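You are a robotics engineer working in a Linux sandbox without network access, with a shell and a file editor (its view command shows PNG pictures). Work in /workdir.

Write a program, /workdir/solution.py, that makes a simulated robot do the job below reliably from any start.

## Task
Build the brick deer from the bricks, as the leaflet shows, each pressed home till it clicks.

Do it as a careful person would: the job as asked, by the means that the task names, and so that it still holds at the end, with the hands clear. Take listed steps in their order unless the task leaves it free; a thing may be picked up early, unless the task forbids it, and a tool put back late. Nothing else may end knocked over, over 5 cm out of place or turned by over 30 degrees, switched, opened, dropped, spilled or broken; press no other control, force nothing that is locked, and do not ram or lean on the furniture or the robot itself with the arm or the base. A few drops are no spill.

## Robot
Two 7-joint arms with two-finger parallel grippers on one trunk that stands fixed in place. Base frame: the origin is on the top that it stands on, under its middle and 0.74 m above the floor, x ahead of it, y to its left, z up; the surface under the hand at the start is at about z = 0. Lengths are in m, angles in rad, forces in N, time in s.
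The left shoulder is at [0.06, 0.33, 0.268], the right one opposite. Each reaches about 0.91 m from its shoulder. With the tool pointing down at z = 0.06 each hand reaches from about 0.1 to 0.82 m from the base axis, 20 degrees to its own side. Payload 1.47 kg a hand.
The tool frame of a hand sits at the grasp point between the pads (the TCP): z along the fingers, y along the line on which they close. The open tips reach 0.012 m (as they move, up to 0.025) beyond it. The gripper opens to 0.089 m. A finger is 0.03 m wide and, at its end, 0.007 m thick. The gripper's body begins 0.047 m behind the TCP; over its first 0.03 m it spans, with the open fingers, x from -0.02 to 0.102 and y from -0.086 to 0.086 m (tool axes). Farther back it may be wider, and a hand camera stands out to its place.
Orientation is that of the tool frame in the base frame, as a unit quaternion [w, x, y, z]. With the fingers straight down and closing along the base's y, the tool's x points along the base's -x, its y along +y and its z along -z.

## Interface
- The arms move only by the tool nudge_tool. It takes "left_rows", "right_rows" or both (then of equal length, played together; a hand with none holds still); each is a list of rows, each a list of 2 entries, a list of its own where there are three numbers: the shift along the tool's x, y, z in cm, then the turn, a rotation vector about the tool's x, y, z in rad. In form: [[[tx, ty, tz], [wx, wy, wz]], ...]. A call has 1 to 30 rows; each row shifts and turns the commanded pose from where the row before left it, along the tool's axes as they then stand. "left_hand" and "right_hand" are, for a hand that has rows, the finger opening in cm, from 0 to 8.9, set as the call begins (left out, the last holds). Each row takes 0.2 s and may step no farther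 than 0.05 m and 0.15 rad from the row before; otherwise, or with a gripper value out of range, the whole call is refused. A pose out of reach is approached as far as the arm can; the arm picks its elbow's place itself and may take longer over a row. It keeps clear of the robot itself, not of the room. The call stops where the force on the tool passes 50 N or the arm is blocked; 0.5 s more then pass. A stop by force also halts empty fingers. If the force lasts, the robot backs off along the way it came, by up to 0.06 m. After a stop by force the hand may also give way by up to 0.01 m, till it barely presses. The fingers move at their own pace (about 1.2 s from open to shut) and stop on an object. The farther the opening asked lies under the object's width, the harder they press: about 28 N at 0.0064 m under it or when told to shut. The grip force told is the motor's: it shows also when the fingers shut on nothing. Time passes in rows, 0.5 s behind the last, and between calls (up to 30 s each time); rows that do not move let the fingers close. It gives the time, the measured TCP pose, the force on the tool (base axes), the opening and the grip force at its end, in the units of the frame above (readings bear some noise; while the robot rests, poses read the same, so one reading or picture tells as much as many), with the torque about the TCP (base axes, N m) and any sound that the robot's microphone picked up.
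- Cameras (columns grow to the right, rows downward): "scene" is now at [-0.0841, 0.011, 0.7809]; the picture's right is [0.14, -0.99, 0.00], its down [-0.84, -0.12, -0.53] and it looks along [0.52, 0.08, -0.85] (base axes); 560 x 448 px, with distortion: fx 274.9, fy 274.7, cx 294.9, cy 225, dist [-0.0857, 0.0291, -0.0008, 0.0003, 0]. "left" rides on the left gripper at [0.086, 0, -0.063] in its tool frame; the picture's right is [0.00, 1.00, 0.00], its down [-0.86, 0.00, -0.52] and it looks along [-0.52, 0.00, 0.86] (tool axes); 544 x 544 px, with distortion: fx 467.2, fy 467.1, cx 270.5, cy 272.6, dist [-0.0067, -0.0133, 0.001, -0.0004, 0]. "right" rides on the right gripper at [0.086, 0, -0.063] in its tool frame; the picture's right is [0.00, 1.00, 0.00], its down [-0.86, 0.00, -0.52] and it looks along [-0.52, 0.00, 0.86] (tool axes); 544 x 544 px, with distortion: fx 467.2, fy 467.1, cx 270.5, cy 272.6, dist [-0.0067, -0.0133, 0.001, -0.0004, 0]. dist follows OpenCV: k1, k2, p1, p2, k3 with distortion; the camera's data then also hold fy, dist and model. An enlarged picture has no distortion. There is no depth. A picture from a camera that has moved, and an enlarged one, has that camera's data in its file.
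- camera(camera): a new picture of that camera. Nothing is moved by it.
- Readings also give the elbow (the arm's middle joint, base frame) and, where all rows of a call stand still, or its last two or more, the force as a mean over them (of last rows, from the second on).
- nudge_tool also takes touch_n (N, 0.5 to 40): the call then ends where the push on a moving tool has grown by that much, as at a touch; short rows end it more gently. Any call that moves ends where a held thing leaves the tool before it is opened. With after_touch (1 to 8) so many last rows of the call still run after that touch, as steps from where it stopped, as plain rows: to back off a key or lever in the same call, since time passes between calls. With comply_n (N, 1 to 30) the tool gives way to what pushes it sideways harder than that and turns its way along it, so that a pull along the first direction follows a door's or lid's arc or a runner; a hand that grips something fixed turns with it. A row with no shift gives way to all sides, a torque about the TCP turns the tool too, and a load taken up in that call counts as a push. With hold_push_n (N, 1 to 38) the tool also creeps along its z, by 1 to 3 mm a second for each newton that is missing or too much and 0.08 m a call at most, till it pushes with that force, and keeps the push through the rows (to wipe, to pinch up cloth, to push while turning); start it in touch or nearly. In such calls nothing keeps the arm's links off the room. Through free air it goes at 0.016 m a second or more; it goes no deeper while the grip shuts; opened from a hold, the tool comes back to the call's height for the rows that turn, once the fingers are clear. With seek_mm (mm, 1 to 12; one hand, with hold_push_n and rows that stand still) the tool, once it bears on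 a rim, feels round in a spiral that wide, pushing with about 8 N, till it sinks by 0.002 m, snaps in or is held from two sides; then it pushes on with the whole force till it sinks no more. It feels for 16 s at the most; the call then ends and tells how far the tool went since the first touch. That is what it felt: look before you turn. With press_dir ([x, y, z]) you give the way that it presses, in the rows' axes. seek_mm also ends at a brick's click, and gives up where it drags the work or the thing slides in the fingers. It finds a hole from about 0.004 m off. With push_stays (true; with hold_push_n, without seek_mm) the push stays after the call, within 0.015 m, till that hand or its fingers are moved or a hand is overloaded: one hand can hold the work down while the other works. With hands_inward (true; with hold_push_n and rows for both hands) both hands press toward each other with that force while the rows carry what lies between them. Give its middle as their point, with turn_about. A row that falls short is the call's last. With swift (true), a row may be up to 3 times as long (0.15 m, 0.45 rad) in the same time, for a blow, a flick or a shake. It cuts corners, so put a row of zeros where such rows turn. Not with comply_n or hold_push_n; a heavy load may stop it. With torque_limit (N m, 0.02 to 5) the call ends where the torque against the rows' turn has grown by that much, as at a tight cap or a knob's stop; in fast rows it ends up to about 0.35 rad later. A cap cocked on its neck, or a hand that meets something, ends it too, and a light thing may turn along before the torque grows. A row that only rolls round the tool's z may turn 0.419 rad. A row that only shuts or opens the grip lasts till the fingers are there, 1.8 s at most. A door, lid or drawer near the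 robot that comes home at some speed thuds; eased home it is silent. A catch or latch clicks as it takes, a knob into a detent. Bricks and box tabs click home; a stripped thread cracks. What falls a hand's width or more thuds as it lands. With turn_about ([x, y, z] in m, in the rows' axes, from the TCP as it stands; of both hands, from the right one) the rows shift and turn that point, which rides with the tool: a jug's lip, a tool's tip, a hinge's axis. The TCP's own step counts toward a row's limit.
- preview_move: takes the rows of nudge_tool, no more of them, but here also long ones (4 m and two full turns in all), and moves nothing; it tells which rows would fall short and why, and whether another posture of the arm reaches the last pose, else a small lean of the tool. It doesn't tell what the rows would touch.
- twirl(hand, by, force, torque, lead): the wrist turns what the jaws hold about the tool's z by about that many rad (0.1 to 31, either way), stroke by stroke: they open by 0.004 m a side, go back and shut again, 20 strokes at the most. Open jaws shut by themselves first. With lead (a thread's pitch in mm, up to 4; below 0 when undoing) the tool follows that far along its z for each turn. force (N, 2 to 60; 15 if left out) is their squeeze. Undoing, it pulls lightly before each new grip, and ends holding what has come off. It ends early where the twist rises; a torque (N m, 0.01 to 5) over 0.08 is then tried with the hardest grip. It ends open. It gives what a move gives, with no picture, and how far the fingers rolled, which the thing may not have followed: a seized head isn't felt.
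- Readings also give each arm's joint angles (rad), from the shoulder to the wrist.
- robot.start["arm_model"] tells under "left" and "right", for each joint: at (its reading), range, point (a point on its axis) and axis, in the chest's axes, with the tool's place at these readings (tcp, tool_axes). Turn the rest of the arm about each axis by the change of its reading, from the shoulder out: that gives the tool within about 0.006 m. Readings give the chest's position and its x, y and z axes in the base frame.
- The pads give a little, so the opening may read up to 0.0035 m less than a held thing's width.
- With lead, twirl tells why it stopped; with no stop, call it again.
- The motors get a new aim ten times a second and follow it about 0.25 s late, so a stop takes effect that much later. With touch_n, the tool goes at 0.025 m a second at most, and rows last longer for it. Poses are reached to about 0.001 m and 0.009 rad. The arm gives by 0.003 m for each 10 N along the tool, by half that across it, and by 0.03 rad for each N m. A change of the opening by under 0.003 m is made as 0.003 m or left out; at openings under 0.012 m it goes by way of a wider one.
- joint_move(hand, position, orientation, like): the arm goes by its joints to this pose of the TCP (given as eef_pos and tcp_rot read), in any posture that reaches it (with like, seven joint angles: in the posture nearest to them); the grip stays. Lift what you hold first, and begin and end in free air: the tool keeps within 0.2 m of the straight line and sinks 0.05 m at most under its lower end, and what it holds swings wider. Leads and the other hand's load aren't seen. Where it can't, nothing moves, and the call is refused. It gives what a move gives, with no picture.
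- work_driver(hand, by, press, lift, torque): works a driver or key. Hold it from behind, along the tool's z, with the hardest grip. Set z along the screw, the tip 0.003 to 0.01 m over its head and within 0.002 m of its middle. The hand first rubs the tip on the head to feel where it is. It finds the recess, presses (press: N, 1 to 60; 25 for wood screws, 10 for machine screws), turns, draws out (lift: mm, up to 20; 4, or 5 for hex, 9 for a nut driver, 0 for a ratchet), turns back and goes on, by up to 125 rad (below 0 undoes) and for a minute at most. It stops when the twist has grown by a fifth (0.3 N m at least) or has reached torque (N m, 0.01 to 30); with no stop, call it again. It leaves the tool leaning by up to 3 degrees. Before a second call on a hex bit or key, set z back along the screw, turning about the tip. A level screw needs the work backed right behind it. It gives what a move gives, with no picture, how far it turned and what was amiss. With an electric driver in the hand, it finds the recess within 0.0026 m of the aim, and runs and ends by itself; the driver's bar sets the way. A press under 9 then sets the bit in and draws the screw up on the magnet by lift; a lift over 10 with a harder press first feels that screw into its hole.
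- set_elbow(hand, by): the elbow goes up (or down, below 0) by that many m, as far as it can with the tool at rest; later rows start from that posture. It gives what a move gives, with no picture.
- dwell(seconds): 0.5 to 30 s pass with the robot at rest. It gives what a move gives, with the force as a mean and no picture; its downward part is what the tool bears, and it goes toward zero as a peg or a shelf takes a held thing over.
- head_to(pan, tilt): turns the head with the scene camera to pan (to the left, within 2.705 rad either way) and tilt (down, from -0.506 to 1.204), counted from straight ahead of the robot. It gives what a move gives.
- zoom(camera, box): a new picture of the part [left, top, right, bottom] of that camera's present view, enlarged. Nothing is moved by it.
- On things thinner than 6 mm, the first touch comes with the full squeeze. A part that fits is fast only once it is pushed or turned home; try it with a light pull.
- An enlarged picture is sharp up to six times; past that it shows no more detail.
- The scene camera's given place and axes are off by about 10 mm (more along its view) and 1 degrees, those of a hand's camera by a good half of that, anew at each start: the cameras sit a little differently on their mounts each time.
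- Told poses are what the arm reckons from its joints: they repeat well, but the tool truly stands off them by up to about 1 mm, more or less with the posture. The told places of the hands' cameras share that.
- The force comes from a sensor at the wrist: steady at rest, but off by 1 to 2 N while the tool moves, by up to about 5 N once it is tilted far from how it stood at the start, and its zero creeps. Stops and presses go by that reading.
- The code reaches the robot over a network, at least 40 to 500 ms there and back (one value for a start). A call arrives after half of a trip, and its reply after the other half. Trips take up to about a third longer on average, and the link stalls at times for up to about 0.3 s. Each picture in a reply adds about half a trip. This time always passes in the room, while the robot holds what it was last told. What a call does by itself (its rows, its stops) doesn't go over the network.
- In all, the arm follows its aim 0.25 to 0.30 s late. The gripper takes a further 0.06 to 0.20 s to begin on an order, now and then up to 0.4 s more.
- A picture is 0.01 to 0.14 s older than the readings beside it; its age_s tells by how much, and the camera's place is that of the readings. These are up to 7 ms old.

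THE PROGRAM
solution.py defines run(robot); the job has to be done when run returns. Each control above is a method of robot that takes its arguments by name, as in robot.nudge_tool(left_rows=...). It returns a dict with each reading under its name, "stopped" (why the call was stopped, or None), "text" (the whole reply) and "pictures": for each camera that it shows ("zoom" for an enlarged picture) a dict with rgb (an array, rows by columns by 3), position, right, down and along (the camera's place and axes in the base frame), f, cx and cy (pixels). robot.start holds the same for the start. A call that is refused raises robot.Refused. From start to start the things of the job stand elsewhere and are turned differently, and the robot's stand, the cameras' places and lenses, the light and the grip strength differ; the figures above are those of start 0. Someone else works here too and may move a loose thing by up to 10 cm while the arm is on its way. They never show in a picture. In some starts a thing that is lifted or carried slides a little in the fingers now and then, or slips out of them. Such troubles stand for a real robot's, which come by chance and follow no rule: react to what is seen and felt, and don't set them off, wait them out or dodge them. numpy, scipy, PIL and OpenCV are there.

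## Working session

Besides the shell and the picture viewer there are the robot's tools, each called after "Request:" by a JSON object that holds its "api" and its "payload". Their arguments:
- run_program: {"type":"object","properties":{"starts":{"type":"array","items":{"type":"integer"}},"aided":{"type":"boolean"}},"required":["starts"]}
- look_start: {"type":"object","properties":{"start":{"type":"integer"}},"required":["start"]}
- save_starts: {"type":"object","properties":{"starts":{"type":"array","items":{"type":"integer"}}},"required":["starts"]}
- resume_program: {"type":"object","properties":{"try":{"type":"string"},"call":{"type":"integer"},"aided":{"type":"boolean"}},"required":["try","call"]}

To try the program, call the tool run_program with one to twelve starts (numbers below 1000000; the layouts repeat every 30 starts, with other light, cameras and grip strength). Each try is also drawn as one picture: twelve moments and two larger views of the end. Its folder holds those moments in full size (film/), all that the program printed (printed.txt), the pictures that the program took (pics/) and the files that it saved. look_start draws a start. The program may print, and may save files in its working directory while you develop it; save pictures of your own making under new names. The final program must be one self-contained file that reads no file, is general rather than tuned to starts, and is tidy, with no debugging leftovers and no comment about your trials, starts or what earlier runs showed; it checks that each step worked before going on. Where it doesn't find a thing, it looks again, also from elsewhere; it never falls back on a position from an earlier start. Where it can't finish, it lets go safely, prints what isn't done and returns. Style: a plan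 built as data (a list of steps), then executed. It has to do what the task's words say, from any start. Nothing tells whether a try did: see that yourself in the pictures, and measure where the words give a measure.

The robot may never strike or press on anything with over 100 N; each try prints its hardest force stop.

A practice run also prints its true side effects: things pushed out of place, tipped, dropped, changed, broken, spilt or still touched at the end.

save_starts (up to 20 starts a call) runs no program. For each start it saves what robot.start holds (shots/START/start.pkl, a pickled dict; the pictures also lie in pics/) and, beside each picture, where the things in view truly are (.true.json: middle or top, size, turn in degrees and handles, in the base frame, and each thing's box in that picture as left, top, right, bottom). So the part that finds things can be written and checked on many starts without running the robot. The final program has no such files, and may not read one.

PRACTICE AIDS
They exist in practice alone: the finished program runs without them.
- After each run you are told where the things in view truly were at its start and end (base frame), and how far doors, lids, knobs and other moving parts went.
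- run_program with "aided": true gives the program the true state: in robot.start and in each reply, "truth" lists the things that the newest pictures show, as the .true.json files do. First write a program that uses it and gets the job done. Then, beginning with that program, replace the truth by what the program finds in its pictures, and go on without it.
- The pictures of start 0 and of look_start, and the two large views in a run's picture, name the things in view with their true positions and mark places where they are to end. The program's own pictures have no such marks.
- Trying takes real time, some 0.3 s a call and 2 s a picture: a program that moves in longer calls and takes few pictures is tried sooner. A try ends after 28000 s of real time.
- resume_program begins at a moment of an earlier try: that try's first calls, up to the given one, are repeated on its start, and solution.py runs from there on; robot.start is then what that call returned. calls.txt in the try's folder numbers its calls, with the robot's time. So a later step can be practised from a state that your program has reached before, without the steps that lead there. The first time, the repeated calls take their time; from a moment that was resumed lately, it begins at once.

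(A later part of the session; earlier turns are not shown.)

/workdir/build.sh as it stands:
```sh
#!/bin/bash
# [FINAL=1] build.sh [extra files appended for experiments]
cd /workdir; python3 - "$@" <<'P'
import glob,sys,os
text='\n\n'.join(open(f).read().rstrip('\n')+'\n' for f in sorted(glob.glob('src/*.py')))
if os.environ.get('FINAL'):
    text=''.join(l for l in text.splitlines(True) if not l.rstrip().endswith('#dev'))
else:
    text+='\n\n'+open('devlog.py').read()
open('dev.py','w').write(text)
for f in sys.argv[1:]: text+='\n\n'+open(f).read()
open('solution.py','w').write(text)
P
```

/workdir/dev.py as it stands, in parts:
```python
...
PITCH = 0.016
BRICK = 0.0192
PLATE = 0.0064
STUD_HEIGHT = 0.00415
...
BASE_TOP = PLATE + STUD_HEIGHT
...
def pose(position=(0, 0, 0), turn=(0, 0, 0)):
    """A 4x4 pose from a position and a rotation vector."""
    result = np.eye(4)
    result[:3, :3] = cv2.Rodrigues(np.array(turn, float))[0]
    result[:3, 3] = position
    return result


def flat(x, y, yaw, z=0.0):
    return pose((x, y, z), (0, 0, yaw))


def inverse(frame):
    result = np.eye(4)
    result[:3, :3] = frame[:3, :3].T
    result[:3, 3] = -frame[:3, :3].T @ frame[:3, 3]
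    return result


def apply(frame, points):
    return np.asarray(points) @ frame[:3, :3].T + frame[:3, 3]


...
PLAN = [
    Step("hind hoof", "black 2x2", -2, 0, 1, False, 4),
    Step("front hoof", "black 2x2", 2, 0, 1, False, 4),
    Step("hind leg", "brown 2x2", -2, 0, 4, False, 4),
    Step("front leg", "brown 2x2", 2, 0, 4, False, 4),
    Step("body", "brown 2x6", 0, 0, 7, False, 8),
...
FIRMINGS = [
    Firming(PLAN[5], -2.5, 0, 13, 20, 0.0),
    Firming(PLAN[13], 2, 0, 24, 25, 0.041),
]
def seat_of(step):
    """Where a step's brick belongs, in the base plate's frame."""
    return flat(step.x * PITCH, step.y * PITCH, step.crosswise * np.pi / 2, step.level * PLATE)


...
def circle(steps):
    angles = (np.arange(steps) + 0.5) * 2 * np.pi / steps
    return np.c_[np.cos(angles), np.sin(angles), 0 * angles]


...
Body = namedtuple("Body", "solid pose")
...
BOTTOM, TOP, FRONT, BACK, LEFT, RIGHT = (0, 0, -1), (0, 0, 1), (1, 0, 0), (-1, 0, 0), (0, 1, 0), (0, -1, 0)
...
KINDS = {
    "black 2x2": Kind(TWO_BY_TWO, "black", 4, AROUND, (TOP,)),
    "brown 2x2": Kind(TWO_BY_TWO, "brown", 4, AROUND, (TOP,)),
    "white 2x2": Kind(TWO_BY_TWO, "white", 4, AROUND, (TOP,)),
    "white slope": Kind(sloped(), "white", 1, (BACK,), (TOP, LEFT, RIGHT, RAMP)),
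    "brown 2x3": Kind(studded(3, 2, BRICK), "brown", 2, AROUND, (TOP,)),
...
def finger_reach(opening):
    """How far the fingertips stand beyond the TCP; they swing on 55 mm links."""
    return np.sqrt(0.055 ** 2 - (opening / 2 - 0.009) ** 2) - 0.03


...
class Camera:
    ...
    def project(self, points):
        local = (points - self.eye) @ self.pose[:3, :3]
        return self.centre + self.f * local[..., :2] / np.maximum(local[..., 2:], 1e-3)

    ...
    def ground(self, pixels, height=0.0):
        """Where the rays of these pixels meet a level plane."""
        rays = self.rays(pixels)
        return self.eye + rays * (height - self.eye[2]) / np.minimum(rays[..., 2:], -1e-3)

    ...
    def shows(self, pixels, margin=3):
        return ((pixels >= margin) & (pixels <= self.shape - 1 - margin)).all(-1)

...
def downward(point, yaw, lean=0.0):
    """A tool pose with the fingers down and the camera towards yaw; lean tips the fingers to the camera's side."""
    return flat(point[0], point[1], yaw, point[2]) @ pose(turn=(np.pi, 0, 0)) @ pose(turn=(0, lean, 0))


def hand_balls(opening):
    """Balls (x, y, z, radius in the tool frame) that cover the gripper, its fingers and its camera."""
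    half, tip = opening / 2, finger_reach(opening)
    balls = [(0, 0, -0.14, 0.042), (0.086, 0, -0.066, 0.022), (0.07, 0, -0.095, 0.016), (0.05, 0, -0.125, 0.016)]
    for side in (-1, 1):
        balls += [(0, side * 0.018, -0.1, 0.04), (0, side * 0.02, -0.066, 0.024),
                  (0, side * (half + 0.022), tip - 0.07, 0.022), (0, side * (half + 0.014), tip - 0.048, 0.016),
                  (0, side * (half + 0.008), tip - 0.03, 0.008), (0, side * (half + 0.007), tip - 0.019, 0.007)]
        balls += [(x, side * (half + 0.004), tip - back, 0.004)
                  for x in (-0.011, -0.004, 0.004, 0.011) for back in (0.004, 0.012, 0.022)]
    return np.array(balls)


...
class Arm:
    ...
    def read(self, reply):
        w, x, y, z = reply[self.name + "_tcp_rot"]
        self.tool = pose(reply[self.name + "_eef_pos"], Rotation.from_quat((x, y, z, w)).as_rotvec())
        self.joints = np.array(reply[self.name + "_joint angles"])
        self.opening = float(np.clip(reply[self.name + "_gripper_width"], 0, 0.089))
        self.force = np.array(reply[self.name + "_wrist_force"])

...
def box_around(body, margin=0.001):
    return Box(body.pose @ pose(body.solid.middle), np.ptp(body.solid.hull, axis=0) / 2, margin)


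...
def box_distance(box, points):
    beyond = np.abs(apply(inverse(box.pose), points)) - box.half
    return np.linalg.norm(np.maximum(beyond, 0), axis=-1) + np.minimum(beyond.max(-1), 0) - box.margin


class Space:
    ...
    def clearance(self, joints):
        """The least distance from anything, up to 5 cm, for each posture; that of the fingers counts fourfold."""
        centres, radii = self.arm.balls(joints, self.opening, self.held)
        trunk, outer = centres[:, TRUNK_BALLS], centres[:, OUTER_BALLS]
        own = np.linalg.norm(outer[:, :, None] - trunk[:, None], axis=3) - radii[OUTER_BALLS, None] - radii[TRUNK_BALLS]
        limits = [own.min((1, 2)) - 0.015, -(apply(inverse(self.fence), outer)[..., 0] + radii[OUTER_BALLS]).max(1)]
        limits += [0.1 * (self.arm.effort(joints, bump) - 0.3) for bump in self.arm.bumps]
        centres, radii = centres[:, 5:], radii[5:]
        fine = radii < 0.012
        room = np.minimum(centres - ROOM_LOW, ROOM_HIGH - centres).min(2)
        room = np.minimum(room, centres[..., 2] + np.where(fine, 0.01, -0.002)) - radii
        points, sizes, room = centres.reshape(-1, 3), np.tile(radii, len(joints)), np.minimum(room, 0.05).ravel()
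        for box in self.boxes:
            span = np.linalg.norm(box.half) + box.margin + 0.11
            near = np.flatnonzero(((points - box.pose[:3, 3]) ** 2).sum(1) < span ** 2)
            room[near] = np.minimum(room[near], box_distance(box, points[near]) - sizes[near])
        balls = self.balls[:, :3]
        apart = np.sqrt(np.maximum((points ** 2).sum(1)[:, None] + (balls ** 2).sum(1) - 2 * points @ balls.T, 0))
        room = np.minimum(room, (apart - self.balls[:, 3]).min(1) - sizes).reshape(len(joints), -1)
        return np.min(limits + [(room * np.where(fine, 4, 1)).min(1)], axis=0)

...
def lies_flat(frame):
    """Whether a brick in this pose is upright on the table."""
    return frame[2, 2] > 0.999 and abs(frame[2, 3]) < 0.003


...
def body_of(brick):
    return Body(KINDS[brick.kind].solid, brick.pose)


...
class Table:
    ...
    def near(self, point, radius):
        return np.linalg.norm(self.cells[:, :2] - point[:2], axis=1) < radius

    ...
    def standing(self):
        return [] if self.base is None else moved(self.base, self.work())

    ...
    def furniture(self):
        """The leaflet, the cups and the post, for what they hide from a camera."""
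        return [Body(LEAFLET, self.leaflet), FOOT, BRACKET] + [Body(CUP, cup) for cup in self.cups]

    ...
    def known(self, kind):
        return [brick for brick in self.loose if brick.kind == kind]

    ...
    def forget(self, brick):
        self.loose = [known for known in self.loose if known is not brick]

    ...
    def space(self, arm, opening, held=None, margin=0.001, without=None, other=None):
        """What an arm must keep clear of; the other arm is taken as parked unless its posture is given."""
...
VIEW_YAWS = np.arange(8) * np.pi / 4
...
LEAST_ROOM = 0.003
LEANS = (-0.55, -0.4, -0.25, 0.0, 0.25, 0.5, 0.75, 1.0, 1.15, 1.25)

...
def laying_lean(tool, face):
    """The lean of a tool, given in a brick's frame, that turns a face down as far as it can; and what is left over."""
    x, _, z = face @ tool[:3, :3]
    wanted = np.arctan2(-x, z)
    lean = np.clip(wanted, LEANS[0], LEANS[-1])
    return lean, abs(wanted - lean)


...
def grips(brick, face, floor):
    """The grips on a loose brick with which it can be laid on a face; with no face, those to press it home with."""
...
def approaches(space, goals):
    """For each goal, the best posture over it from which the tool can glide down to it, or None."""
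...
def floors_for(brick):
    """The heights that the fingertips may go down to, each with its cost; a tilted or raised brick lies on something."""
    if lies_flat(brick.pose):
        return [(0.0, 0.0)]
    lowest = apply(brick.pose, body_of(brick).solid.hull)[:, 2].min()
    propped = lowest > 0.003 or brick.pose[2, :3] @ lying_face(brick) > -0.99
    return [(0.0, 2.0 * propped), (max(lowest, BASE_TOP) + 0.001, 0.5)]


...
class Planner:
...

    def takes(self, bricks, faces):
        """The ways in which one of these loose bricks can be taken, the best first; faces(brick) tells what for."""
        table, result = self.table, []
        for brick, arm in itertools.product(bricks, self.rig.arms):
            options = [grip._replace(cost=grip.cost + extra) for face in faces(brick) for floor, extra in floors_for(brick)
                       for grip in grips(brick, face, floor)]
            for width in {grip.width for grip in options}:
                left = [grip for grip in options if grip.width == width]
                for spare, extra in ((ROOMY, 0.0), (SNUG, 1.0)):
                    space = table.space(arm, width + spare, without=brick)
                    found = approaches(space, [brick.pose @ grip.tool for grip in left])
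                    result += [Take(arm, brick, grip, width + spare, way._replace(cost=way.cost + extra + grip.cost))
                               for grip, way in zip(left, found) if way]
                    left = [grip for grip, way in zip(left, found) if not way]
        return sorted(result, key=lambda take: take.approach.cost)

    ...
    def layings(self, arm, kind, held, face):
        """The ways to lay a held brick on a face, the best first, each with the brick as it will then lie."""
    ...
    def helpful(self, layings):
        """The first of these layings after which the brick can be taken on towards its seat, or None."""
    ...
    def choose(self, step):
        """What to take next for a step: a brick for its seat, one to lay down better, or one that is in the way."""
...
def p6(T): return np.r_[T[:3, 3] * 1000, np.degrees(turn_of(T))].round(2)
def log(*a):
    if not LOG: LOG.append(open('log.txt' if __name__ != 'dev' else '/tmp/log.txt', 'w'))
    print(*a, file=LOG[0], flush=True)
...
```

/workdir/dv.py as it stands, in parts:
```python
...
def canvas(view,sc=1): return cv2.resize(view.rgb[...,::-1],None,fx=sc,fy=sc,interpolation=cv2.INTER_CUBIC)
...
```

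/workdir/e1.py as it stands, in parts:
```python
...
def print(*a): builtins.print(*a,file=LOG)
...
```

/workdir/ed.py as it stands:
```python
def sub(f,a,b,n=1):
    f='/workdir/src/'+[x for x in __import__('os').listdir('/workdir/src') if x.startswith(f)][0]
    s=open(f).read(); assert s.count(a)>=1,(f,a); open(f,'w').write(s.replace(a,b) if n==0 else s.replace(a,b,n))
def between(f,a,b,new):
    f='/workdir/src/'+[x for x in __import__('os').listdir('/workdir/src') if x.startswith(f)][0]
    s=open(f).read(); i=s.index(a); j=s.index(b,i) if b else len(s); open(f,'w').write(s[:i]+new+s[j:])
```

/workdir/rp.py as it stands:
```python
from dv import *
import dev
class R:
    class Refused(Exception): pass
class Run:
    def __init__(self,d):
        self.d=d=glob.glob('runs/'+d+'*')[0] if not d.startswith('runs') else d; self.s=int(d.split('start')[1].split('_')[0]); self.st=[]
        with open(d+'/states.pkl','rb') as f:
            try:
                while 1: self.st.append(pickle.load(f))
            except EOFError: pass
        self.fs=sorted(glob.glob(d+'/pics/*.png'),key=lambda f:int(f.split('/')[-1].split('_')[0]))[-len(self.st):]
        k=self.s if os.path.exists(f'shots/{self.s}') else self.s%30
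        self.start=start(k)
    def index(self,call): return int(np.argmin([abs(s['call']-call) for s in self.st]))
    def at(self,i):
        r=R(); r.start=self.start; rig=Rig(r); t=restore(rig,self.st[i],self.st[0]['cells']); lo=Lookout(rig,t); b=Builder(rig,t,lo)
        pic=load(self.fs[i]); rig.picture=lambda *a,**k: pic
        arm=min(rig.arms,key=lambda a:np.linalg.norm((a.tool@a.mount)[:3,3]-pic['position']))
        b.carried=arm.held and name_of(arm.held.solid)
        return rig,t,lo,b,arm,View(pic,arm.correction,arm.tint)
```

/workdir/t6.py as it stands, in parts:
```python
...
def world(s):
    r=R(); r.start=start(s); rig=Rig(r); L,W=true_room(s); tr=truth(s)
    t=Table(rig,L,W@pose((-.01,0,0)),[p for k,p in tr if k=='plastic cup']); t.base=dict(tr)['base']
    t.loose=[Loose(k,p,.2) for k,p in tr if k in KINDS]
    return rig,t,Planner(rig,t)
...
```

```bash
cd /workdir && python3 - <<'P'
from ed import *
between('40','    balls = [(0, 0, -0.14','        balls += [(x, side','''    balls = [(0, 0, -0.14, 0.044), (0.003, 0, -0.07, 0.026), (-0.04, 0, -0.115, 0.018),
             (0.086, 0, -0.08, 0.024), (0.048, 0, -0.084, 0.024), (0.055, 0, -0.118, 0.023)]
    for side in (-1, 1):
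        balls += [(0, side * 0.016, -0.105, 0.038), (0.003, side * 0.034, -0.072, 0.026), (-0.045, side * 0.008, -0.093, 0.013),
                  (0, side * (0.034 + 0.72 * half), tip - 0.074, 0.022), (0, side * (half + 0.014), tip - 0.048, 0.016),
                  (0, side * (half + 0.008), tip - 0.03, 0.008), (0, side * (half + 0.007), tip - 0.019, 0.007)]
''')
sub('40','''        points, sizes, room = centres.reshape(-1, 3), np.tile(radii, len(joints)), np.minimum(room, 0.05).ravel()
''','''        points, room = centres.reshape(-1, 3), np.minimum(room, 0.05).ravel()
        sizes = np.tile(radii + np.where(fine, 0, 0.004), len(joints))
''')
sub('70','1.0, 1.15, 1.25)','1.0, 1.17)')
P
./build.sh; cat t6.py; cat t9.py | head -50
```

```text
from dv import *
class R:
    class Refused(Exception): pass
def world(s):
    r=R(); r.start=start(s); rig=Rig(r); L,W=true_room(s); tr=truth(s)
    t=Table(rig,L,W@pose((-.01,0,0)),[p for k,p in tr if k=='plastic cup']); t.base=dict(tr)['base']
    t.loose=[Loose(k,p,.2) for k,p in tr if k in KINDS]
    return rig,t,Planner(rig,t)
if __name__=='__main__':
  for s in range(int(sys.argv[1]),int(sys.argv[2])):
    out=[]
    for flip in (0,1):
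        rig,t,pl=world(s); t.base=t.base@flat(0,0,np.pi*flip); line=''; t0=time.time(); n=len(t.loose)
        for st in PLAN:
            bs=[b for b in t.loose if b.kind==st.kind]
            if not bs: line+='?'; t.built.append(Body(KINDS[st.kind].solid,seat_of(st))); continue
            tk=pl.direct(st,bs)
            if tk: line+=tk.arm.name[0]; b=tk.brick
            else:
                dummy=Loose(st.kind,np.eye(4),0)
                ok=any(pl.seating(a,st,g.tool,g.width) for a in rig.arms for g in grips(dummy,UPRIGHT))
                tks=[x for b in bs for x in pl.takes(b,FETCHING_LEANS)]
                line+='P' if not ok else '+' if tks else 'X'; b=tks[0].brick if tks else bs[0]
            t.loose=[x for x in t.loose if x is not b]; t.built.append(Body(KINDS[st.kind].solid,seat_of(st)))
        out.append(line)
    print(s,n,*out,t.base[:2,3].round(2),round(time.time()-t0,1),flush=True)
from t6 import *
rig,t,pl=world(0); t.loose=[]
for k in KINDS:
    if k in('brown 2x2','white 2x2'): continue
    K=KINDS[k]
    for face in K.halfway[::2]+K.rests:
        b=Loose(k,resting(K.solid,flat(0.35,0.25,0.4),face),.2); out=[]; t0=time.time()
        st=t.steps_for(k)[0]
        for i in range(4):
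            t.loose=[b]
            try: tk=pl.choose(st)
            except Setback as e: out.append('FAIL'); break
            if tk.grip.face is None: out.append('ok'); break
            t.loose=[]; held=Body(K.solid,inverse(tk.grip.tool))
            way,b=pl.helpful(pl.layings(tk.arm,k,held,tk.grip.face))
            out.append(f"{tk.grip.face} w{tk.grip.width*1000:.0f} {laying_lean(tk.approach.goal,BOTTOM)[0]:.2f}>{laying_lean(way.goal,BOTTOM)[0]:.2f} c{tk.grip.cost:.1f}")
        print(k,face,' | '.join(out),round(time.time()-t0,1),flush=True)
for k in KINDS:
    print(k,[p6(g.tool)[:3].tolist() for g in grips(Loose(k,np.eye(4),0),None,0.)][::2])
```

```bash
cd /workdir && cat > t33.py <<'P'
from t6 import *
from multiprocessing import Pool
def job(s):
    rig,t,pl=world(s); t.base=t.base@flat(0,0,np.pi*(s//2%2)); line=''; t0=time.time(); n=len(t.loose); t.interest[:]=0.03
    for st in PLAN:
        if not t.known(st.kind): line+='?'
        for i in range(4*bool(t.known(st.kind))):
            try: tk=pl.choose(st)
            except Setback as e: line+='X'; break
            t.forget(tk.brick)
            if tk.grip.face is None: line+=tk.arm.name[0]; break
            held=Body(KINDS[tk.brick.kind].solid,inverse(tk.grip.tool)); L=pl.layings(tk.arm,tk.brick.kind,held,tk.grip.face)
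            way,b=pl.helpful(L) or L[0]; t.loose.append(b); line+=f'({laying_lean(tk.approach.goal,BOTTOM)[0]:.1f}{"" if tk.brick.kind==st.kind else "!"})'
        t.built.append(Body(KINDS[st.kind].solid,seat_of(st)))
    ok=[any(approaches(t.space(a,f.opening),[t.base@downward(np.add((f.x*PITCH,f.y*PITCH,f.level*PLATE),(0,0,STUD_HEIGHT+finger_reach(f.opening)+.006)),y) for y in VIEW_YAWS[::4 if f.opening else 2]])[k] for a in rig.arms for k in range(2 if f.opening else 4)) for f in FIRMINGS]
    return f'{s} {n} {line} {ok} {time.time()-t0:.0f}'
if __name__=='__main__':
    for l in Pool(2).imap(job,range(30)): print(l,flush=True)
P
OMP_NUM_THREADS=1 timeout 560 python3 t33.py
```

```text
0 14 rrrrllr(-0.4)l(0.2)llr(0.2)lll [True, True] 20
1 14 l(0.2)ll(0.2)llll(0.8)l(-0.0)lllll(-0.0)l [True, True] 23
2 14 l(0.2)rlrlrrrlrrrl(-0.2)r [True, True] 14
3 14 l(0.2)lrlrllrrrr(0.5)lrl [True, True] 14
4 14 rrlrl(-0.4)rl(0.2)rlrr(0.2)rrr [True, True] 15
5 14 rrrr(0.5)rlrllrr(-0.6)rrl [True, True] 14
6 14 rlrlrlr(-0.4)rr(-0.4)rlrrr [True, True] 12
7 14 r(-0.6)rlrlrl(-0.4)r(-0.6)rrrlll [True, True] 15
8 13 r?lrl(-0.6)rlrlll(-0.4)rrl [True, True] 9
9 14 lllrr(-0.2)llrl(-0.6)lrrrl [True, True] 11
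10 14 rllllr(-0.6)r(0.2)rr(0.2)rrrl(-0.4)r [True, True] 22
11 14 l(-0.4)llllrl(-0.4)l(-0.2)lllrll [True, True] 16
12 14 l(-0.4)llllrrrrlrrrr [True, True] 8
13 14 r(0.5)rrrl(1.0)r(0.5)rrrllrll [True, True] 16
14 14 l(0.5)rllllllllllll [True, True] 10
15 14 r(-0.2)rllrrl(-0.6)rlrlrll [True, True] 12
16 14 lllrrllrl(-0.2)llrlr [True, True] 12
17 14 rllrl(-0.6)llr(0.2)l(-0.2)llrr(1.0)l [True, True] 20
18 14 rlrrrllllrlrrl [True, True] 6
19 14 lllllll(-0.2)llllll(-0.6)l [True, True] 12
20 14 rrlrrll(-0.4)rrllrrr [True, True] 9
21 14 rrr(-0.6)lrr(0.2)r(-0.6)rrll(-0.4)rrl [True, True] 20
22 14 llllrllllrlrll [True, True] 6
23 14 rlrr(0.2)r(-0.4)rrrrrrrrl [True, True] 14
24 14 rrllr(-0.4)lrl(0.2)rrrrrl [True, True] 14
25 14 lllrrlrrlllrll [True, True] 7
26 14 lrrrlrrlr(0.2)rlll(-0.6)l [True, True] 16
27 14 lllrlrrl(-0.2)llrllr [True, True] 12
28 14 r(0.8)rrlr(1.0)r(0.5)rrrlllll [True, True] 17
29 14 rlllrl(0.2)r(0.5)rrlrrr(0.8)r [True, True] 19
```

```bash
cd /workdir && OMP_NUM_THREADS=1 timeout 500 python3 t9.py | head -30 | cut -c1-150
```

```text
black 2x2 (1, 0, 0) (0, 0, -1) w32 -0.40>1.17 c0.9 | ok 2.6
black 2x2 (0, 1, 0) (0, 0, -1) w32 -0.00>1.17 c1.4 | ok 2.9
black 2x2 (0, 0, 1) (-1, 0, 0) w32 -0.55>1.02 c0.8 | (0, 0, -1) w32 -0.25>1.17 c1.1 | ok 4.5
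white slope (-1, 0, 0) (0, 0, -1) w32 -0.40>1.17 c0.9 | ok 1.9
white slope (0, 0, 1) (-1, 0, 0) w32 -0.55>1.02 c0.8 | (0, 0, -1) w32 -0.25>1.17 c1.1 | ok 3.9
white slope (0, 1, 0) (0, 0, -1) w32 -0.00>1.17 c1.4 | ok 1.8
white slope (0, -1, 0) (0, 0, -1) w32 -0.25>1.17 c1.2 | ok 1.9
white slope (0.711, 0, 0.703) (0, 0, -1) w32 -0.55>1.17 c2.2 | ok 1.6
brown 2x3 (1, 0, 0) (0, 0, -1) w32 -0.40>1.17 c0.8 | ok 2.4
brown 2x3 (0, 1, 0) (0, 0, -1) w48 -0.00>1.17 c1.4 | ok 2.5
brown 2x3 (0, 0, 1) (-1, 0, 0) w32 -0.55>1.02 c0.8 | (0, 0, -1) w32 0.00>1.17 c1.4 | ok 5.0
brown 2x6 (1, 0, 0) (0, 0, -1) w32 -0.40>1.17 c0.8 | ok 2.1
brown 2x6 (0, 0, 1) (-1, 0, 0) w32 -0.55>1.02 c0.8 | (0, 0, -1) w32 -0.40>1.17 c0.8 | ok 3.9
brown 2x6 (0, 1, 0) (-1, 0, 0) w23 -0.55>1.02 c0.8 | (0, 0, -1) w32 -0.40>1.17 c0.8 | ok 3.3
brown 2x4 plate (0, 1, 0) (0, 0, -1) w64 -0.25>1.17 c1.1 | ok 3.3
brown 2x4 plate (0, 0, 1) (0, -1, 0) w64 -0.40>1.17 c1.0 | (0, 0, -1) w64 0.50>-0.55 c1.6 | ok 6.0
beige 1x2 (1, 0, 0) (0, 0, -1) w16 -0.40>1.17 c0.9 | ok 2.5
beige 1x2 (0, 1, 0) (0, 0, -1) w32 -0.00>1.17 c1.5 | ok 2.4
beige 1x2 (0, 0, 1) (-1, 0, 0) w16 -0.55>1.02 c0.8 | (0, 0, -1) w16 -0.25>1.17 c1.1 | ok 4.6
beige 1x4 plate (0, 1, 0) (0, 0, -1) w64 -0.00>1.17 c1.6 | ok 2.5
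beige 1x4 plate (0, 0, 1) (0, -1, 0) w64 1.17>-0.40 c2.0 | (0, 0, -1) w64 0.00>1.17 c1.6 | ok 4.7
beige 1x4 plate (0, 0.797, 0.605) (0, 0, -1) w64 -0.40>1.17 c2.8 | ok 2.0
black 2x2 [[-0.0, 0.0, 32.58], [-0.0, -0.0, 32.58]]
brown 2x2 [[-0.0, 0.0, 32.58], [-0.0, -0.0, 32.58]]
white 2x2 [[-0.0, 0.0, 32.58], [-0.0, -0.0, 32.58]]
white slope [[-0.0, -0.0, 32.58]]
brown 2x3 [[-0.0, 0.0, 30.99], [-0.0, -0.0, 32.58]]
brown 2x6 [[-0.0, -0.0, 32.58]]
brown 2x4 plate [[-0.0, 0.0, 21.47], [-0.0, -0.0, 25.98]]
beige 1x2 [[-0.0, 0.0, 32.58], [-0.0, -0.0, 32.99]]
```

```bash
cd /workdir && cat > t34.py <<'P'
from rp import *
import dev,re
for d in ('028_start83','029_start103','026_start10','030_start25'):
    L=open(f'runs/{d}/log.txt').read().split('\n'); r=Run('runs/'+d)
    k=[i for i,l in enumerate(L) if 'creep stopped' in l][0]; call=int(L[k-1].split()[1]); off=[float(x) for x in L[k].split('[')[2].strip('] ').split()]
    i=max(i for i,s in enumerate(r.st) if s['call']<=call); rig,t,lo,b,arm,view=r.at(i)
    print(d,call,r.st[i]['call'],r.fs[i][-12:],p6(arm.tool),off,[l[:60] for l in L[k-4:k-1]])
    sp=t.space(arm,arm.opening,arm.held); goals=[arm.tool@pose((0,0,z)) for z in (0,.015,.03,.045,.06)]
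    for g in goals:
        B=hand_balls(arm.opening); c=apply(g,B[:,:3]); D=np.array([box_distance(bx,c)-B[:,3] for bx in sp.boxes]); w=np.unravel_index(D.argmin(),D.shape)
        print('   z',round(g[2,3],3),'min',D.min().round(4),'box',w[0],'ball',B[w[1]])
P
python3 t34.py; d=runs/030_start29; grep -n "STEP\|SETBACK\|HEARD\|LOST\|confirm\|take\|lay\|laid" $d/log.txt | cut -c1-130 | awk '/STEP hind leg/{f=1} f' | head -24
```

```text
028_start83 209 208 46_right.png [ 404.4    -1.3   112.2   119.43 -119.94   14.67] [-0.24, -0.07, -30.21, -0.27, -0.03, 0.21] [' lay [404.33 -20.56   0.     0.    -0.   -90.  ] (0, 0, -1) ', '  travel right 1 0.01 [0.05 0.05]', '  survey right 0 1 known 8 green 0.0']
   z 0.112 min 0.081 box 12 ball [-0.011  -0.0198  0.0206  0.004 ]
   z 0.098 min 0.0697 box 12 ball [-0.004  -0.0198  0.0206  0.004 ]
   z 0.083 min 0.0595 box 12 ball [-0.004  -0.0198  0.0206  0.004 ]
   z 0.069 min 0.0516 box 12 ball [-0.004  -0.0198  0.0206  0.004 ]
   z 0.054 min 0.0461 box 12 ball [ 0.     -0.0227  0.0056  0.007 ]
029_start103 60 59 73_right.png [ 440.5   -78.9   123.2     2.16 -179.87    0.18] [0.65, 0.06, -31.89, 0.23, -0.0, -0.33] ['  held [ 0.17 -0.22  0.52  0.02  0.09 -0.05] 0.67', '  survey right 0 2 known 10 green 0.0', '  seat [-0.22 -0.1  -0.08 -0.03] 0.9']
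   z 0.123 min 0.087 box 5 ball [-0.011   0.0198  0.0206  0.004 ]
   z 0.108 min 0.072 box 5 ball [-0.011   0.0198  0.0206  0.004 ]
   z 0.093 min 0.057 box 5 ball [-0.011   0.0198  0.0206  0.004 ]
   z 0.078 min 0.042 box 5 ball [-0.011   0.0198  0.0206  0.004 ]
   z 0.063 min 0.027 box 5 ball [-0.011   0.0198  0.0206  0.004 ]
026_start10 242 241 77_right.png [ 368.6  -144.7   180.8   179.12   17.82    0.18] [-0.51, -0.37, -6.22, 0.34, 1.25, -0.21] ['  held [  3.53  -1.67 -10.33   0.04  19.76   0.37] 0.65', '  survey right 0 0 known 5 green 0.0', '  seat [ 0.75 -0.47  0.12 -0.14] 0.82']
   z 0.181 min 0.0871 box 10 ball [-0.011  -0.0198  0.0206  0.004 ]
   z 0.166 min 0.0721 box 10 ball [-0.011  -0.0198  0.0206  0.004 ]
   z 0.151 min 0.0572 box 10 ball [-0.011  -0.0198  0.0206  0.004 ]
   z 0.136 min 0.0422 box 10 ball [-0.011  -0.0198  0.0206  0.004 ]
   z 0.121 min 0.0273 box 10 ball [-0.011  -0.0198  0.0206  0.004 ]
030_start25 779 778 838_zoom.png [234.    66.7   56.8   99.68 149.88   0.36] [0.56, 0.14, -7.19, 0.19, 0.29, -0.36] ['  travel right 2 0.07 [0.0109 0.0098]', '  survey right 1 1 known 3 green 0.0', '  moved by [-0.2  -0.06  0.28] from survey [ 0.21 -0.26 -0.3']
   z 0.057 min 0.0121 box 14 ball [-0.045 -0.008 -0.093  0.013]
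   z 0.042 min -0.0001 box 14 ball [-0.045 -0.008 -0.093  0.013]
   z 0.027 min -0.0033 box 14 ball [-0.045 -0.008 -0.093  0.013]
   z 0.012 min -0.0033 box 14 ball [-0.045 -0.008 -0.093  0.013]
   z -0.003 min -0.0011 box 14 ball [-0.04   0.    -0.115  0.018]
143:STEP hind leg call 162
144: take brown 2x2 right [ 354.9  -136.5     0.01   -0.01   -0.     81.21] (0, 0, -1) to None lean 0.0 0.032 0.0
147:SETBACK the brown 2x2 is not where it was
148:STEP hind leg call 167
149: take brown 2x2 left [651.77 193.49   0.03   0.01   0.    72.32] (0, 0, -1) to None lean 0.0 0.032 0.0
160:SETBACK test drop
161:STEP hind leg call 186
162:  LOST at [ 530.5  -171.8   122.3    -7.19 -179.63   -0.  ] 0.0
176: take brown 2x2 right [ 533.04 -145.63   26.93  -66.18   71.18   66.14] (1, 0, 0) to (0, 0, -1) lean -0.55 0.032 1.65
181: lay [410.3  114.98   0.    -0.     0.   -45.05] (0, 0, -1) 1.02
182:   HEARD 213 joint_move None ['heard: pop']
185:SETBACK the base plate is not where it was
186:STEP hind leg call 214
194:SETBACK the base plate could not be found again
195:STEP hind leg call 234
203:SETBACK the base plate could not be found again
204:STEP hind leg call 252
212:SETBACK the base plate could not be found again
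213:STEP hind leg call 268
221:SETBACK the base plate could not be found again
222:STEP hind leg call 286
230:SETBACK the base plate could not be found again
231:STEP hind leg call 304
239:SETBACK the base plate could not be found again
```

```bash
cd /workdir && d=runs/030_start29; sed -n 174,186p $d/log.txt | cut -c1-150; cat > t35.py <<'P'
from rp import *
import dev
r=Run('runs/030_start29'); ims=[]
ks=[i for i,s in enumerate(r.st) if 196<s['call']<222]; print([(r.st[i]['call'],r.fs[i][-10:]) for i in ks])
for k in ks[-6:]:
    rig,t,lo,b,arm,view=r.at(k); ims.append(canvas(view,1))
    print(r.st[k]['call'],p6(arm.tool),arm.opening,p6(inverse(t.base)@arm.tool))
ims=[cv2.resize(i,(544,544)) for i in ims]
cv2.imwrite('/tmp/a.png',np.vstack([np.hstack(ims[:3]),np.hstack(ims[3:6])]))
P
python3 t35.py
```

```text
  travel right 1 0.01 [0.0335 0.0326]
  survey right 5 6 known 13 green 0.2
 take brown 2x2 right [ 533.04 -145.63   26.93  -66.18   71.18   66.14] (1, 0, 0) to (0, 0, -1) lean -0.55 0.032 1.65
  travel right 1 0.03 [0.05 0.05]
  survey right 0 3 known 13 green 0.0
  moved by [-1.26 -0.06 -0.04] from survey [-0.    0.04  0.  ]
  gripped 0.0316 [-0.57 -0.52  0.05 -0.05  0.14  0.39] [ 0.7 -0.5  0.9]
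 lay [410.3  114.98   0.    -0.     0.   -45.05] (0, 0, -1) 1.02
   HEARD 213 joint_move None ['heard: pop']
  travel right 1 0.06 [0.0285 0.029 ]
  green misfit 224.40238513062016
SETBACK the base plate is not where it was
STEP hind leg call 214
[(199, '4_left.png'), (203, '_right.png'), (206, '_right.png'), (208, '_right.png'), (214, '_right.png'), (219, '6_left.png')]
199 [ 369.2  -227.8   137.     65.   -156.37    5.96] 0.0082 [-102.69  155.25  137.    -58.48 -158.99   -6.26]
203 [ 560.6  -211.1   321.5   -57.52 -139.26  -16.1 ] 0.0496 [ -71.13  -34.27  321.5  -147.28  -68.03  -40.84]
206 [537.   -86.6  119.3  113.87 105.63 -32.46] 0.0496 [  51.15   -1.04  119.3  -173.08   -0.26   49.17]
208 [ 535.8  -118.9    68.2   113.8   106.2   -32.01] 0.0496 [  18.86   -2.36   68.2  -173.32   -0.78   48.53]
214 [361.2  163.5   81.8  129.97 -53.86  72.89] 0.0316 [ 286.79  193.72   81.8    51.82 -112.54   29.09]
219 [591.4  -78.   219.8  166.24  68.73  -0.36] 0.0082 [  63.97  -54.6   219.8  -168.75   62.44    0.39]
```

View /tmp/a.png

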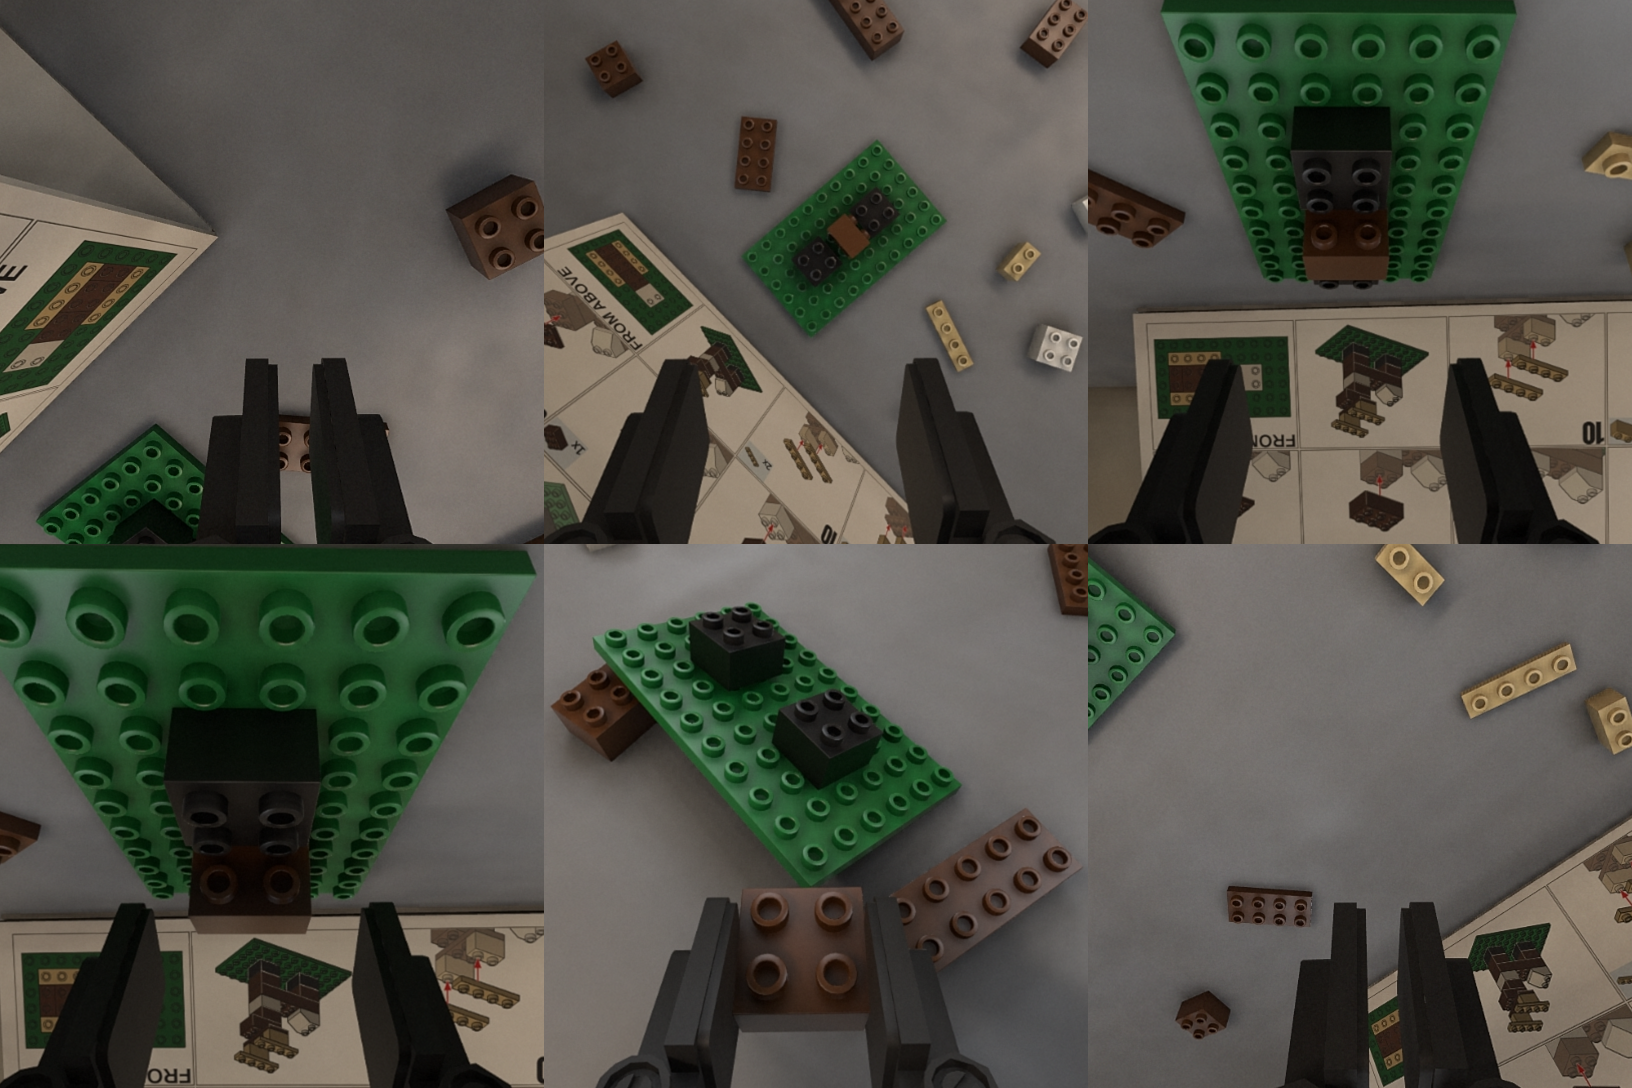

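```bash
cd /workdir && python3 - <<'P'
from ed import *
sub('70','''    return [(0.0, 2.0 * propped), (max(lowest, BASE_TOP) + 0.001, 0.5)]
''','''    under = max(lowest, BASE_TOP) + 0.001
    return [(0.0, 2.0 * propped), (under, 0.5)] + [(under + BRICK, 1.0)] * int(lowest > 0.003)
''')
sub('70','''    def takes(self, bricks, faces):
''','''    def catches(self, brick, grip):
        """Whether the closing fingers would meet another brick too."""
        balls = hand_balls(grip.width)
        centres = apply(brick.pose @ grip.tool, balls[:, :3])
        others = self.table.standing() + [body_of(other) for other in self.table.loose if other is not brick]
        return any((box_distance(box_around(body), centres) < balls[:, 3]).any() for body in others)

    def takes(self, bricks, faces):
''')
sub('70','''                       for grip in grips(brick, face, floor)]
''','''                       for grip in grips(brick, face, floor) if not self.catches(brick, grip)]
''')
P
./build.sh; cat > /tmp/x.py <<'P'
import sys; sys.path.insert(0,'/workdir')
from rp import *
import dev,time
r=Run('runs/030_start29'); rig,t,lo,b,arm,view=r.at(r.index(206)); t0=time.time()
tk=b.planner.choose(PLAN[2]); print(tk.brick.kind,p6(tk.brick.pose),tk.grip.face,tk.grip.width,laying_lean(tk.approach.goal,BOTTOM)[0],p6(tk.approach.goal),tk.approach.cost,time.time()-t0)
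bs=[x for x in t.known('brown 2x2') if not lies_flat(x.pose)]
for f in (to_right,to_turn_halfway,to_shift):
  for tk in b.planner.takes(bs,f)[:4]: print(tk.grip.face,tk.grip.width,laying_lean(tk.approach.goal,BOTTOM)[0],p6(inverse(t.base)@tk.approach.goal),tk.approach.cost)
P
python3 /tmp/x.py; d=runs/030_start5; sed -n 76,103p $d/log.txt | cut -c1-140 | grep -v ledge
```

```text
brown 2x2 [ 533.04 -145.63   26.93  -66.18   71.18   66.14] (0, 0, -1) 0.0315 1.17 [ 535.23 -115.83   56.37   82.07  -88.35   54.36] 2.183431623737005 2.232997179031372
(0, 0, -1) 0.0315 1.17 [  21.88   -1.56   56.37    0.25 -112.96    0.16] 2.183431623737005
(0, 0, -1) 0.0315 0.5 [   8.22   -1.62   43.6     0.33 -151.35    0.08] 2.215988378950566
(0, 0, -1) 0.0315 0.5 [   8.22   -1.62   43.6     0.33 -151.35    0.08] 2.2249865771744943
(0, 0, -1) 0.0315 -0.25000000000000006 [ 12.19  -1.6   60.3  178.56   0.39 -22.44] 2.2768735199038415
(1, 0, 0) 0.0315 1.07574601530583e-17 [   3.67   -1.64   57.36    0.4  -180.     -0.  ] 1.1131647162089733
(1, 0, 0) 0.0315 -1.0725165314006235e-17 [  3.67  -1.64  57.36 180.     0.4    0.  ] 1.113164718040476
(1, 0, 0) 0.0315 1.07574601530583e-17 [   3.67   -1.64   57.36    0.4  -180.     -0.  ] 1.113169032439695
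(1, 0, 0) 0.0315 -1.0725165314006235e-17 [  3.67  -1.64  57.36 180.     0.4    0.  ] 1.1131690478950713
SETBACK test drop
STEP front hoof call 83
  LOST at [ 493.2  -145.8    79.7    88.57 -156.3     0.18] 0.0
  travel right 1 0.01 [0.05 0.05]
  survey right 2 3 known 9 green 0.1
  travel right 1 0.06 [0.05 0.05]
  survey right 1 3 known 10 green 0.5
 take black 2x2 left [ 493.08 -148.74   10.5    -0.94   -1.79   58.48] (0, 0, -1) to (0, 0, -1) lean 0.25 0.032 1.41
  travel right 1 0.01 [0.05 0.05]
  travel left 1 0.01 [0.05 0.05]
  survey left 1 1 known 10 green 0.5
  moved by [0.08 0.32 0.06] from survey [0.62 1.92 0.45]
  gripped 0.0317 [ 0.17  0.2  -0.52 -0.22  0.29 -0.09] [0.  0.3 0.2]
 lay [343.84  56.48   0.    -0.     0.   179.97] (0, 0, -1) 0.23
  travel left 1 0.01 [0.05 0.05]
  survey left 1 4 known 9 green 0.1
   HEARD 105 nudge_tool stopped in row 14 (left hand): the force on the tool changed by as much as was asked; the commanded pose now lies on
  laid [ 0.29  0.46 -0.73 -0.17  0.01  0.06] [0.1 0.5 0.4]
STEP front hoof call 108
 take black 2x2 right [343.84  56.48   0.    -0.     0.   179.97] (0, 0, -1) to None lean 0.0 0.032 0.0
  travel left 1 0.01 [0.035  0.0353]
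  travel right 1 0.04 [0.05 0.05]
  green misfit 27.428314476018997
SETBACK the base plate is not where it was
STEP front hoof call 114
  travel right 1 0.01 [0.05 0.05]
  base fit [ 443.6  -123.29    0.14    0.03   -0.01   86.15] 0.72 0.0
```

```bash
cd /workdir && d=runs/030_start7; grep -n "STEP\|SETBACK\|HEARD\|LOST\|confirm\|take\|lay " $d/log.txt | sed 's/  */ /g' | cut -c1-120 | awk '/STEP right antler.s top/{f=1} f' | grep -v "changed by\|stopped in row" | head -70; tail -12 $d/log.txt | cut -c1-120
```

```text
582:STEP right antler's top call 684
583: take beige 1x4 plate right [ 457.45 -200.63 -0.11 -0. -0.01 7.48] (0, 0, -1) to None lean -0.0 0.016 0.0
610: HEARD 717 nudge_tool None ['heard: click']
615: confirm 173 0.94
616:STEP left antler's top call 722
617: take beige 1x4 plate left [272.85 12.57 0.14 0.01 -0. 29.55] (0, 0, -1) to None lean 0.0 0.016 0.0
627: HEARD 739 nudge_tool None ['heard: thud']
629:SETBACK test drop
630:STEP left antler's top call 740
631: LOST at [ 411.7 -54.1 256.7 -178.04 24.07 0.36] 0.0
702:SETBACK no beige 1x4 plate is to be found
703:STEP left antler's top call 805
753:SETBACK no beige 1x4 plate is to be found
754:STEP left antler's top call 857
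806:SETBACK no beige 1x4 plate is to be found
807:STEP left antler's top call 907
861:SETBACK no beige 1x4 plate is to be found
862:STEP left antler's top call 962
913:SETBACK no beige 1x4 plate is to be found
914:STEP left antler's top call 1012
965:SETBACK no beige 1x4 plate is to be found
966:STEP left antler's top call 1064
1014: take beige 1x4 plate left [ 286.32 -302.29 10.57 -174.29 -10.26 -0.77] (0, 0, 1) to (0, 1, 0) lean -0.25 0.064 1.9
1019: lay [265.21 -4.57 7.75 -90. 0.64 -0.64] (0, 1, 0) 1.23
1024:STEP left antler's top call 1127
1025: take beige 1x4 plate left [265.21 -4.57 7.75 -90. 0.64 -0.64] (0, 1, 0) to (0, 0, -1) lean -0.0 0.064 2.4
1030: lay [344.77 141.01 0. -0. -0. 90. ] (0, 0, -1) 1.25
1035:STEP left antler's top call 1146
1036: take beige 1x4 plate left [344.77 141.01 0. -0. -0. 90. ] (0, 0, -1) to None lean 0.0 0.016 1.23
1061: HEARD 1179 nudge_tool None ['heard: click']
1066: confirm 174 0.92
1067:STEP firming the tail call 1184
1071:SETBACK there is nothing under the left hand
1072:STEP firming the tail call 1197
1085:STEP firming the left antler's top call 1222
1103:STEP taking the hands away call 1248
   press [ 1.9 -2.4 10.3] [-0.25 -0.14  0.1   0.08 -0.24 -0.11] 25
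   press [ 0.7 -1.7 13.5] [-0.29  0.08  0.2   0.2  -0.26 -0.11] 25
   press [ 1.7 -1.8 14.6] [-0.36  0.21  0.3   0.11 -0.02 -0.11] 25
   press [ 1.1 -2.1 17.1] [-0.36  0.21  0.4   0.1  -0.13 -0.11] 25
   press [ 1.8 -1.5 20. ] [-0.07  0.13  0.6   0.07 -0.36 -0.11] 25
   press [ 3.1 -2.4 20.8] [-0.18 -0.26  0.6  -0.14 -0.21 -0.11] 25
   press [ 2.5 -2.7 21.9] [-0.12 -0.07  0.6   0.07 -0.36 -0.11] 25
   press [ 2.1 -2.1 24. ] [-0.19  0.06  0.7   0.07 -0.36 -0.11] 25
   press [ 1.7 -1.9 23.8] [-0.16  0.15  0.7   0.07 -0.36 -0.11] 25
   press [ 1.  -1.5 25.5] [-0.23  0.28  0.7   0.2  -0.26 -0.11] 25
STEP taking the hands away call 1248
  travel left 1 0.01 [0.0346 0.0357]
```

```bash
cd /workdir && d=runs/030_start7; sed -n 1067,1078p $d/log.txt | cut -c1-120; cat > t36.py <<'P'
from rp import *
import dev
def seen_at(d,P,a,b_):
    r=Run(d); out=[]
    for i,s in enumerate(r.st):
        if a<=s['call']<=b_:
            rig,t,lo,b,arm,view=r.at(i); u=view.project(np.array(P)); 
            if view.shows(u[None],10)[0] and (np.array(P)-view.eye)@view.pose[:3,2]>0:
                out.append((i,s['call'],np.linalg.norm(view.eye-P).round(2),view,u,t.interest[t.near(np.array(P),.025)].max().round(3),t.interest.sum().round(1)))
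    return r,out
if __name__=='__main__':
    r,out=seen_at('runs/'+sys.argv[1],eval(sys.argv[2]),int(sys.argv[3]),int(sys.argv[4])); ims=[]
    for i,c,dist,view,u,it,tot in out:
        print(i,c,dist,u.round(),it,tot); im=np.pad(canvas(view,1),((80,80),(80,80),(0,0))); x,y=u.astype(int); im=cv2.resize(im[y:y+160,x:x+160],(240,240)).copy(); cv2.putText(im,str(c),(2,14),0,.5,(0,255,255)); ims.append(im)
    ims=ims[:18]+[ims[0]*0]*(-len(ims[:18])%6); cv2.imwrite('/tmp/a.png',np.vstack([np.hstack(ims[k:k+6]) for k in range(0,len(ims),6)]))
P
python3 t36.py 030_start7 "(0.286,-0.302,0.005)" 740 1115; grep -n "def find_bricks" -A48 src/55_bricks.py
```

```text
STEP firming the tail call 1184
  travel left 1 0.02 [0.0369 0.0377]
  survey left 0 0 known 0 green 0.0
  seat [-0.71 -0.39  1.46  0.3 ] 0.73
SETBACK there is nothing under the left hand
STEP firming the tail call 1197
  travel left 1 0.01 [0.0375 0.0377]
  survey left 0 0 known 0 green 0.0
  seat [ 0.51 -1.26  1.52  0.14] 0.74
   press [-0.1 -0.1  2.2] [0. 0. 0. 0. 0. 0.] 20
   press [ 0.6 -0.6  6.2] [-0.25 -0.14  0.1  -0.2   0.26 -0.  ] 20
   press [ 1.6 -2.   6.6] [-0.37 -0.21  0.1   0.02  0.11 -0.  ] 20
251 1108 0.41 [131. 114.] 0.001 161.4
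252 1112 0.19 [272. 254.] 0.0 159.9
253 1114 0.14 [276. 348.] 1.0 160.9
186:def find_bricks(view, table, bare, covering):
187-    """The loose bricks that the view shows wholly, as (kind, fit), and the blobs that are left unexplained.
188-
189-    bare: the pixels that look onto the open table; covering: those where something lies on the base plate.
190-    """
191-    scale = view.scale(view.ground(view.centre))
192-    edges = bare & sharp_edges(view) | covering
193-    busy = binary_fill_holes(~grown(~grown(edges, 0.004 * scale), 0.004 * scale)) & (bare | grown(covering, 0.006 * scale))
194-    bare = bare & ~grown(busy, 0.004 * scale)
195-    least = (0.009 * scale) ** 2
196-    waiting, found, left = blobs(busy, least), [], []
197-    while waiting:
198-        blob = waiting.pop()
199-        whole = np.zeros_like(busy)
200-        whole[blob[:, 1], blob[:, 0]] = True
201-        background, best = table_colour(view, whole, bare), None
202-        if background is not None and np.ptp(view.ground(blob), axis=0).max() < 0.22:
203-            best = explain(view, table, blob, background)
204-        if best is None or not convincing(best[1]):
205-            left.append(blob)
206-            continue
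207-        body = Body(KINDS[best[0]].solid, best[1].pose)
208-        halo = grown(view.mask([body]), 0.003 * view.scale(body.pose[:3, 3]) + 1)
209-        rest = blobs(whole & ~halo, least)
210-        cut = not view.clear(np.argwhere(grown(whole, 0.002 * scale))[:, ::-1]).all()
211-        may_be_longer = cut and rest and KINDS[best[0]].colour in ("brown", "beige")
212-        if may_be_longer or view.clear(np.argwhere(halo)[:, ::-1]).mean() < 0.98 or (whole & halo).sum() < 0.5 * halo.sum():
213-            left.append(blob)
214-        else:
215-            found.append(best)
216-            waiting += rest
217-    return found, left
```

View /tmp/a.png

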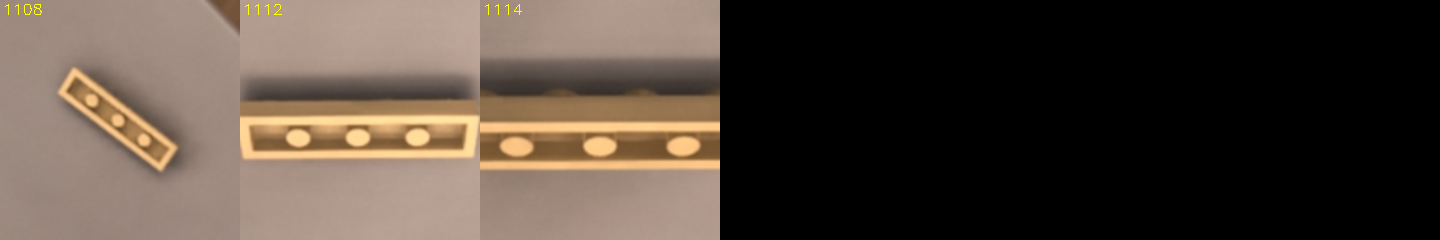

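```bash
cd /workdir && cat > t37.py <<'P'
from rp import *
import dev
r=Run('runs/'+sys.argv[1]); ims=[]
calls=[int(x) for x in sys.argv[2:]]
for c,c2 in zip(calls,calls[1:]):
    rig,t,lo,b,arm,view=r.at(r.index(c)); im=np.full((520,520,3),255,np.uint8)
    P=lambda p:(int(260-p[1]*400),int(440-p[0]*400))
    for p,v in zip(t.cells,t.interest):
        g=int(255*(1-min(v,1)**.5)); x,y=P(p); cv2.rectangle(im,(x-4,y-4),(x+4,y+4),(g,g,230),-1)
    for body in t.standing()[:1]+t.furniture():
        cv2.polylines(im,[cv2.convexHull(np.array([P(p) for p in apply(body.pose,body.solid.hull)]))],True,(0,150,0),1)
    for k in range(r.index(c),r.index(c2)):
        v=r.at(k)[-1]; cv2.circle(im,P(v.ground(v.centre)),4,(255,0,0),-1)
    cv2.putText(im,f'{c} sum {t.interest.sum():.0f}',(2,14),0,.5,(0,0,0)); ims.append(im)
cv2.imwrite('/tmp/a.png',np.hstack(ims))
P
python3 t37.py 030_start7 742 806 908 1010
```

```text
(no output)
```

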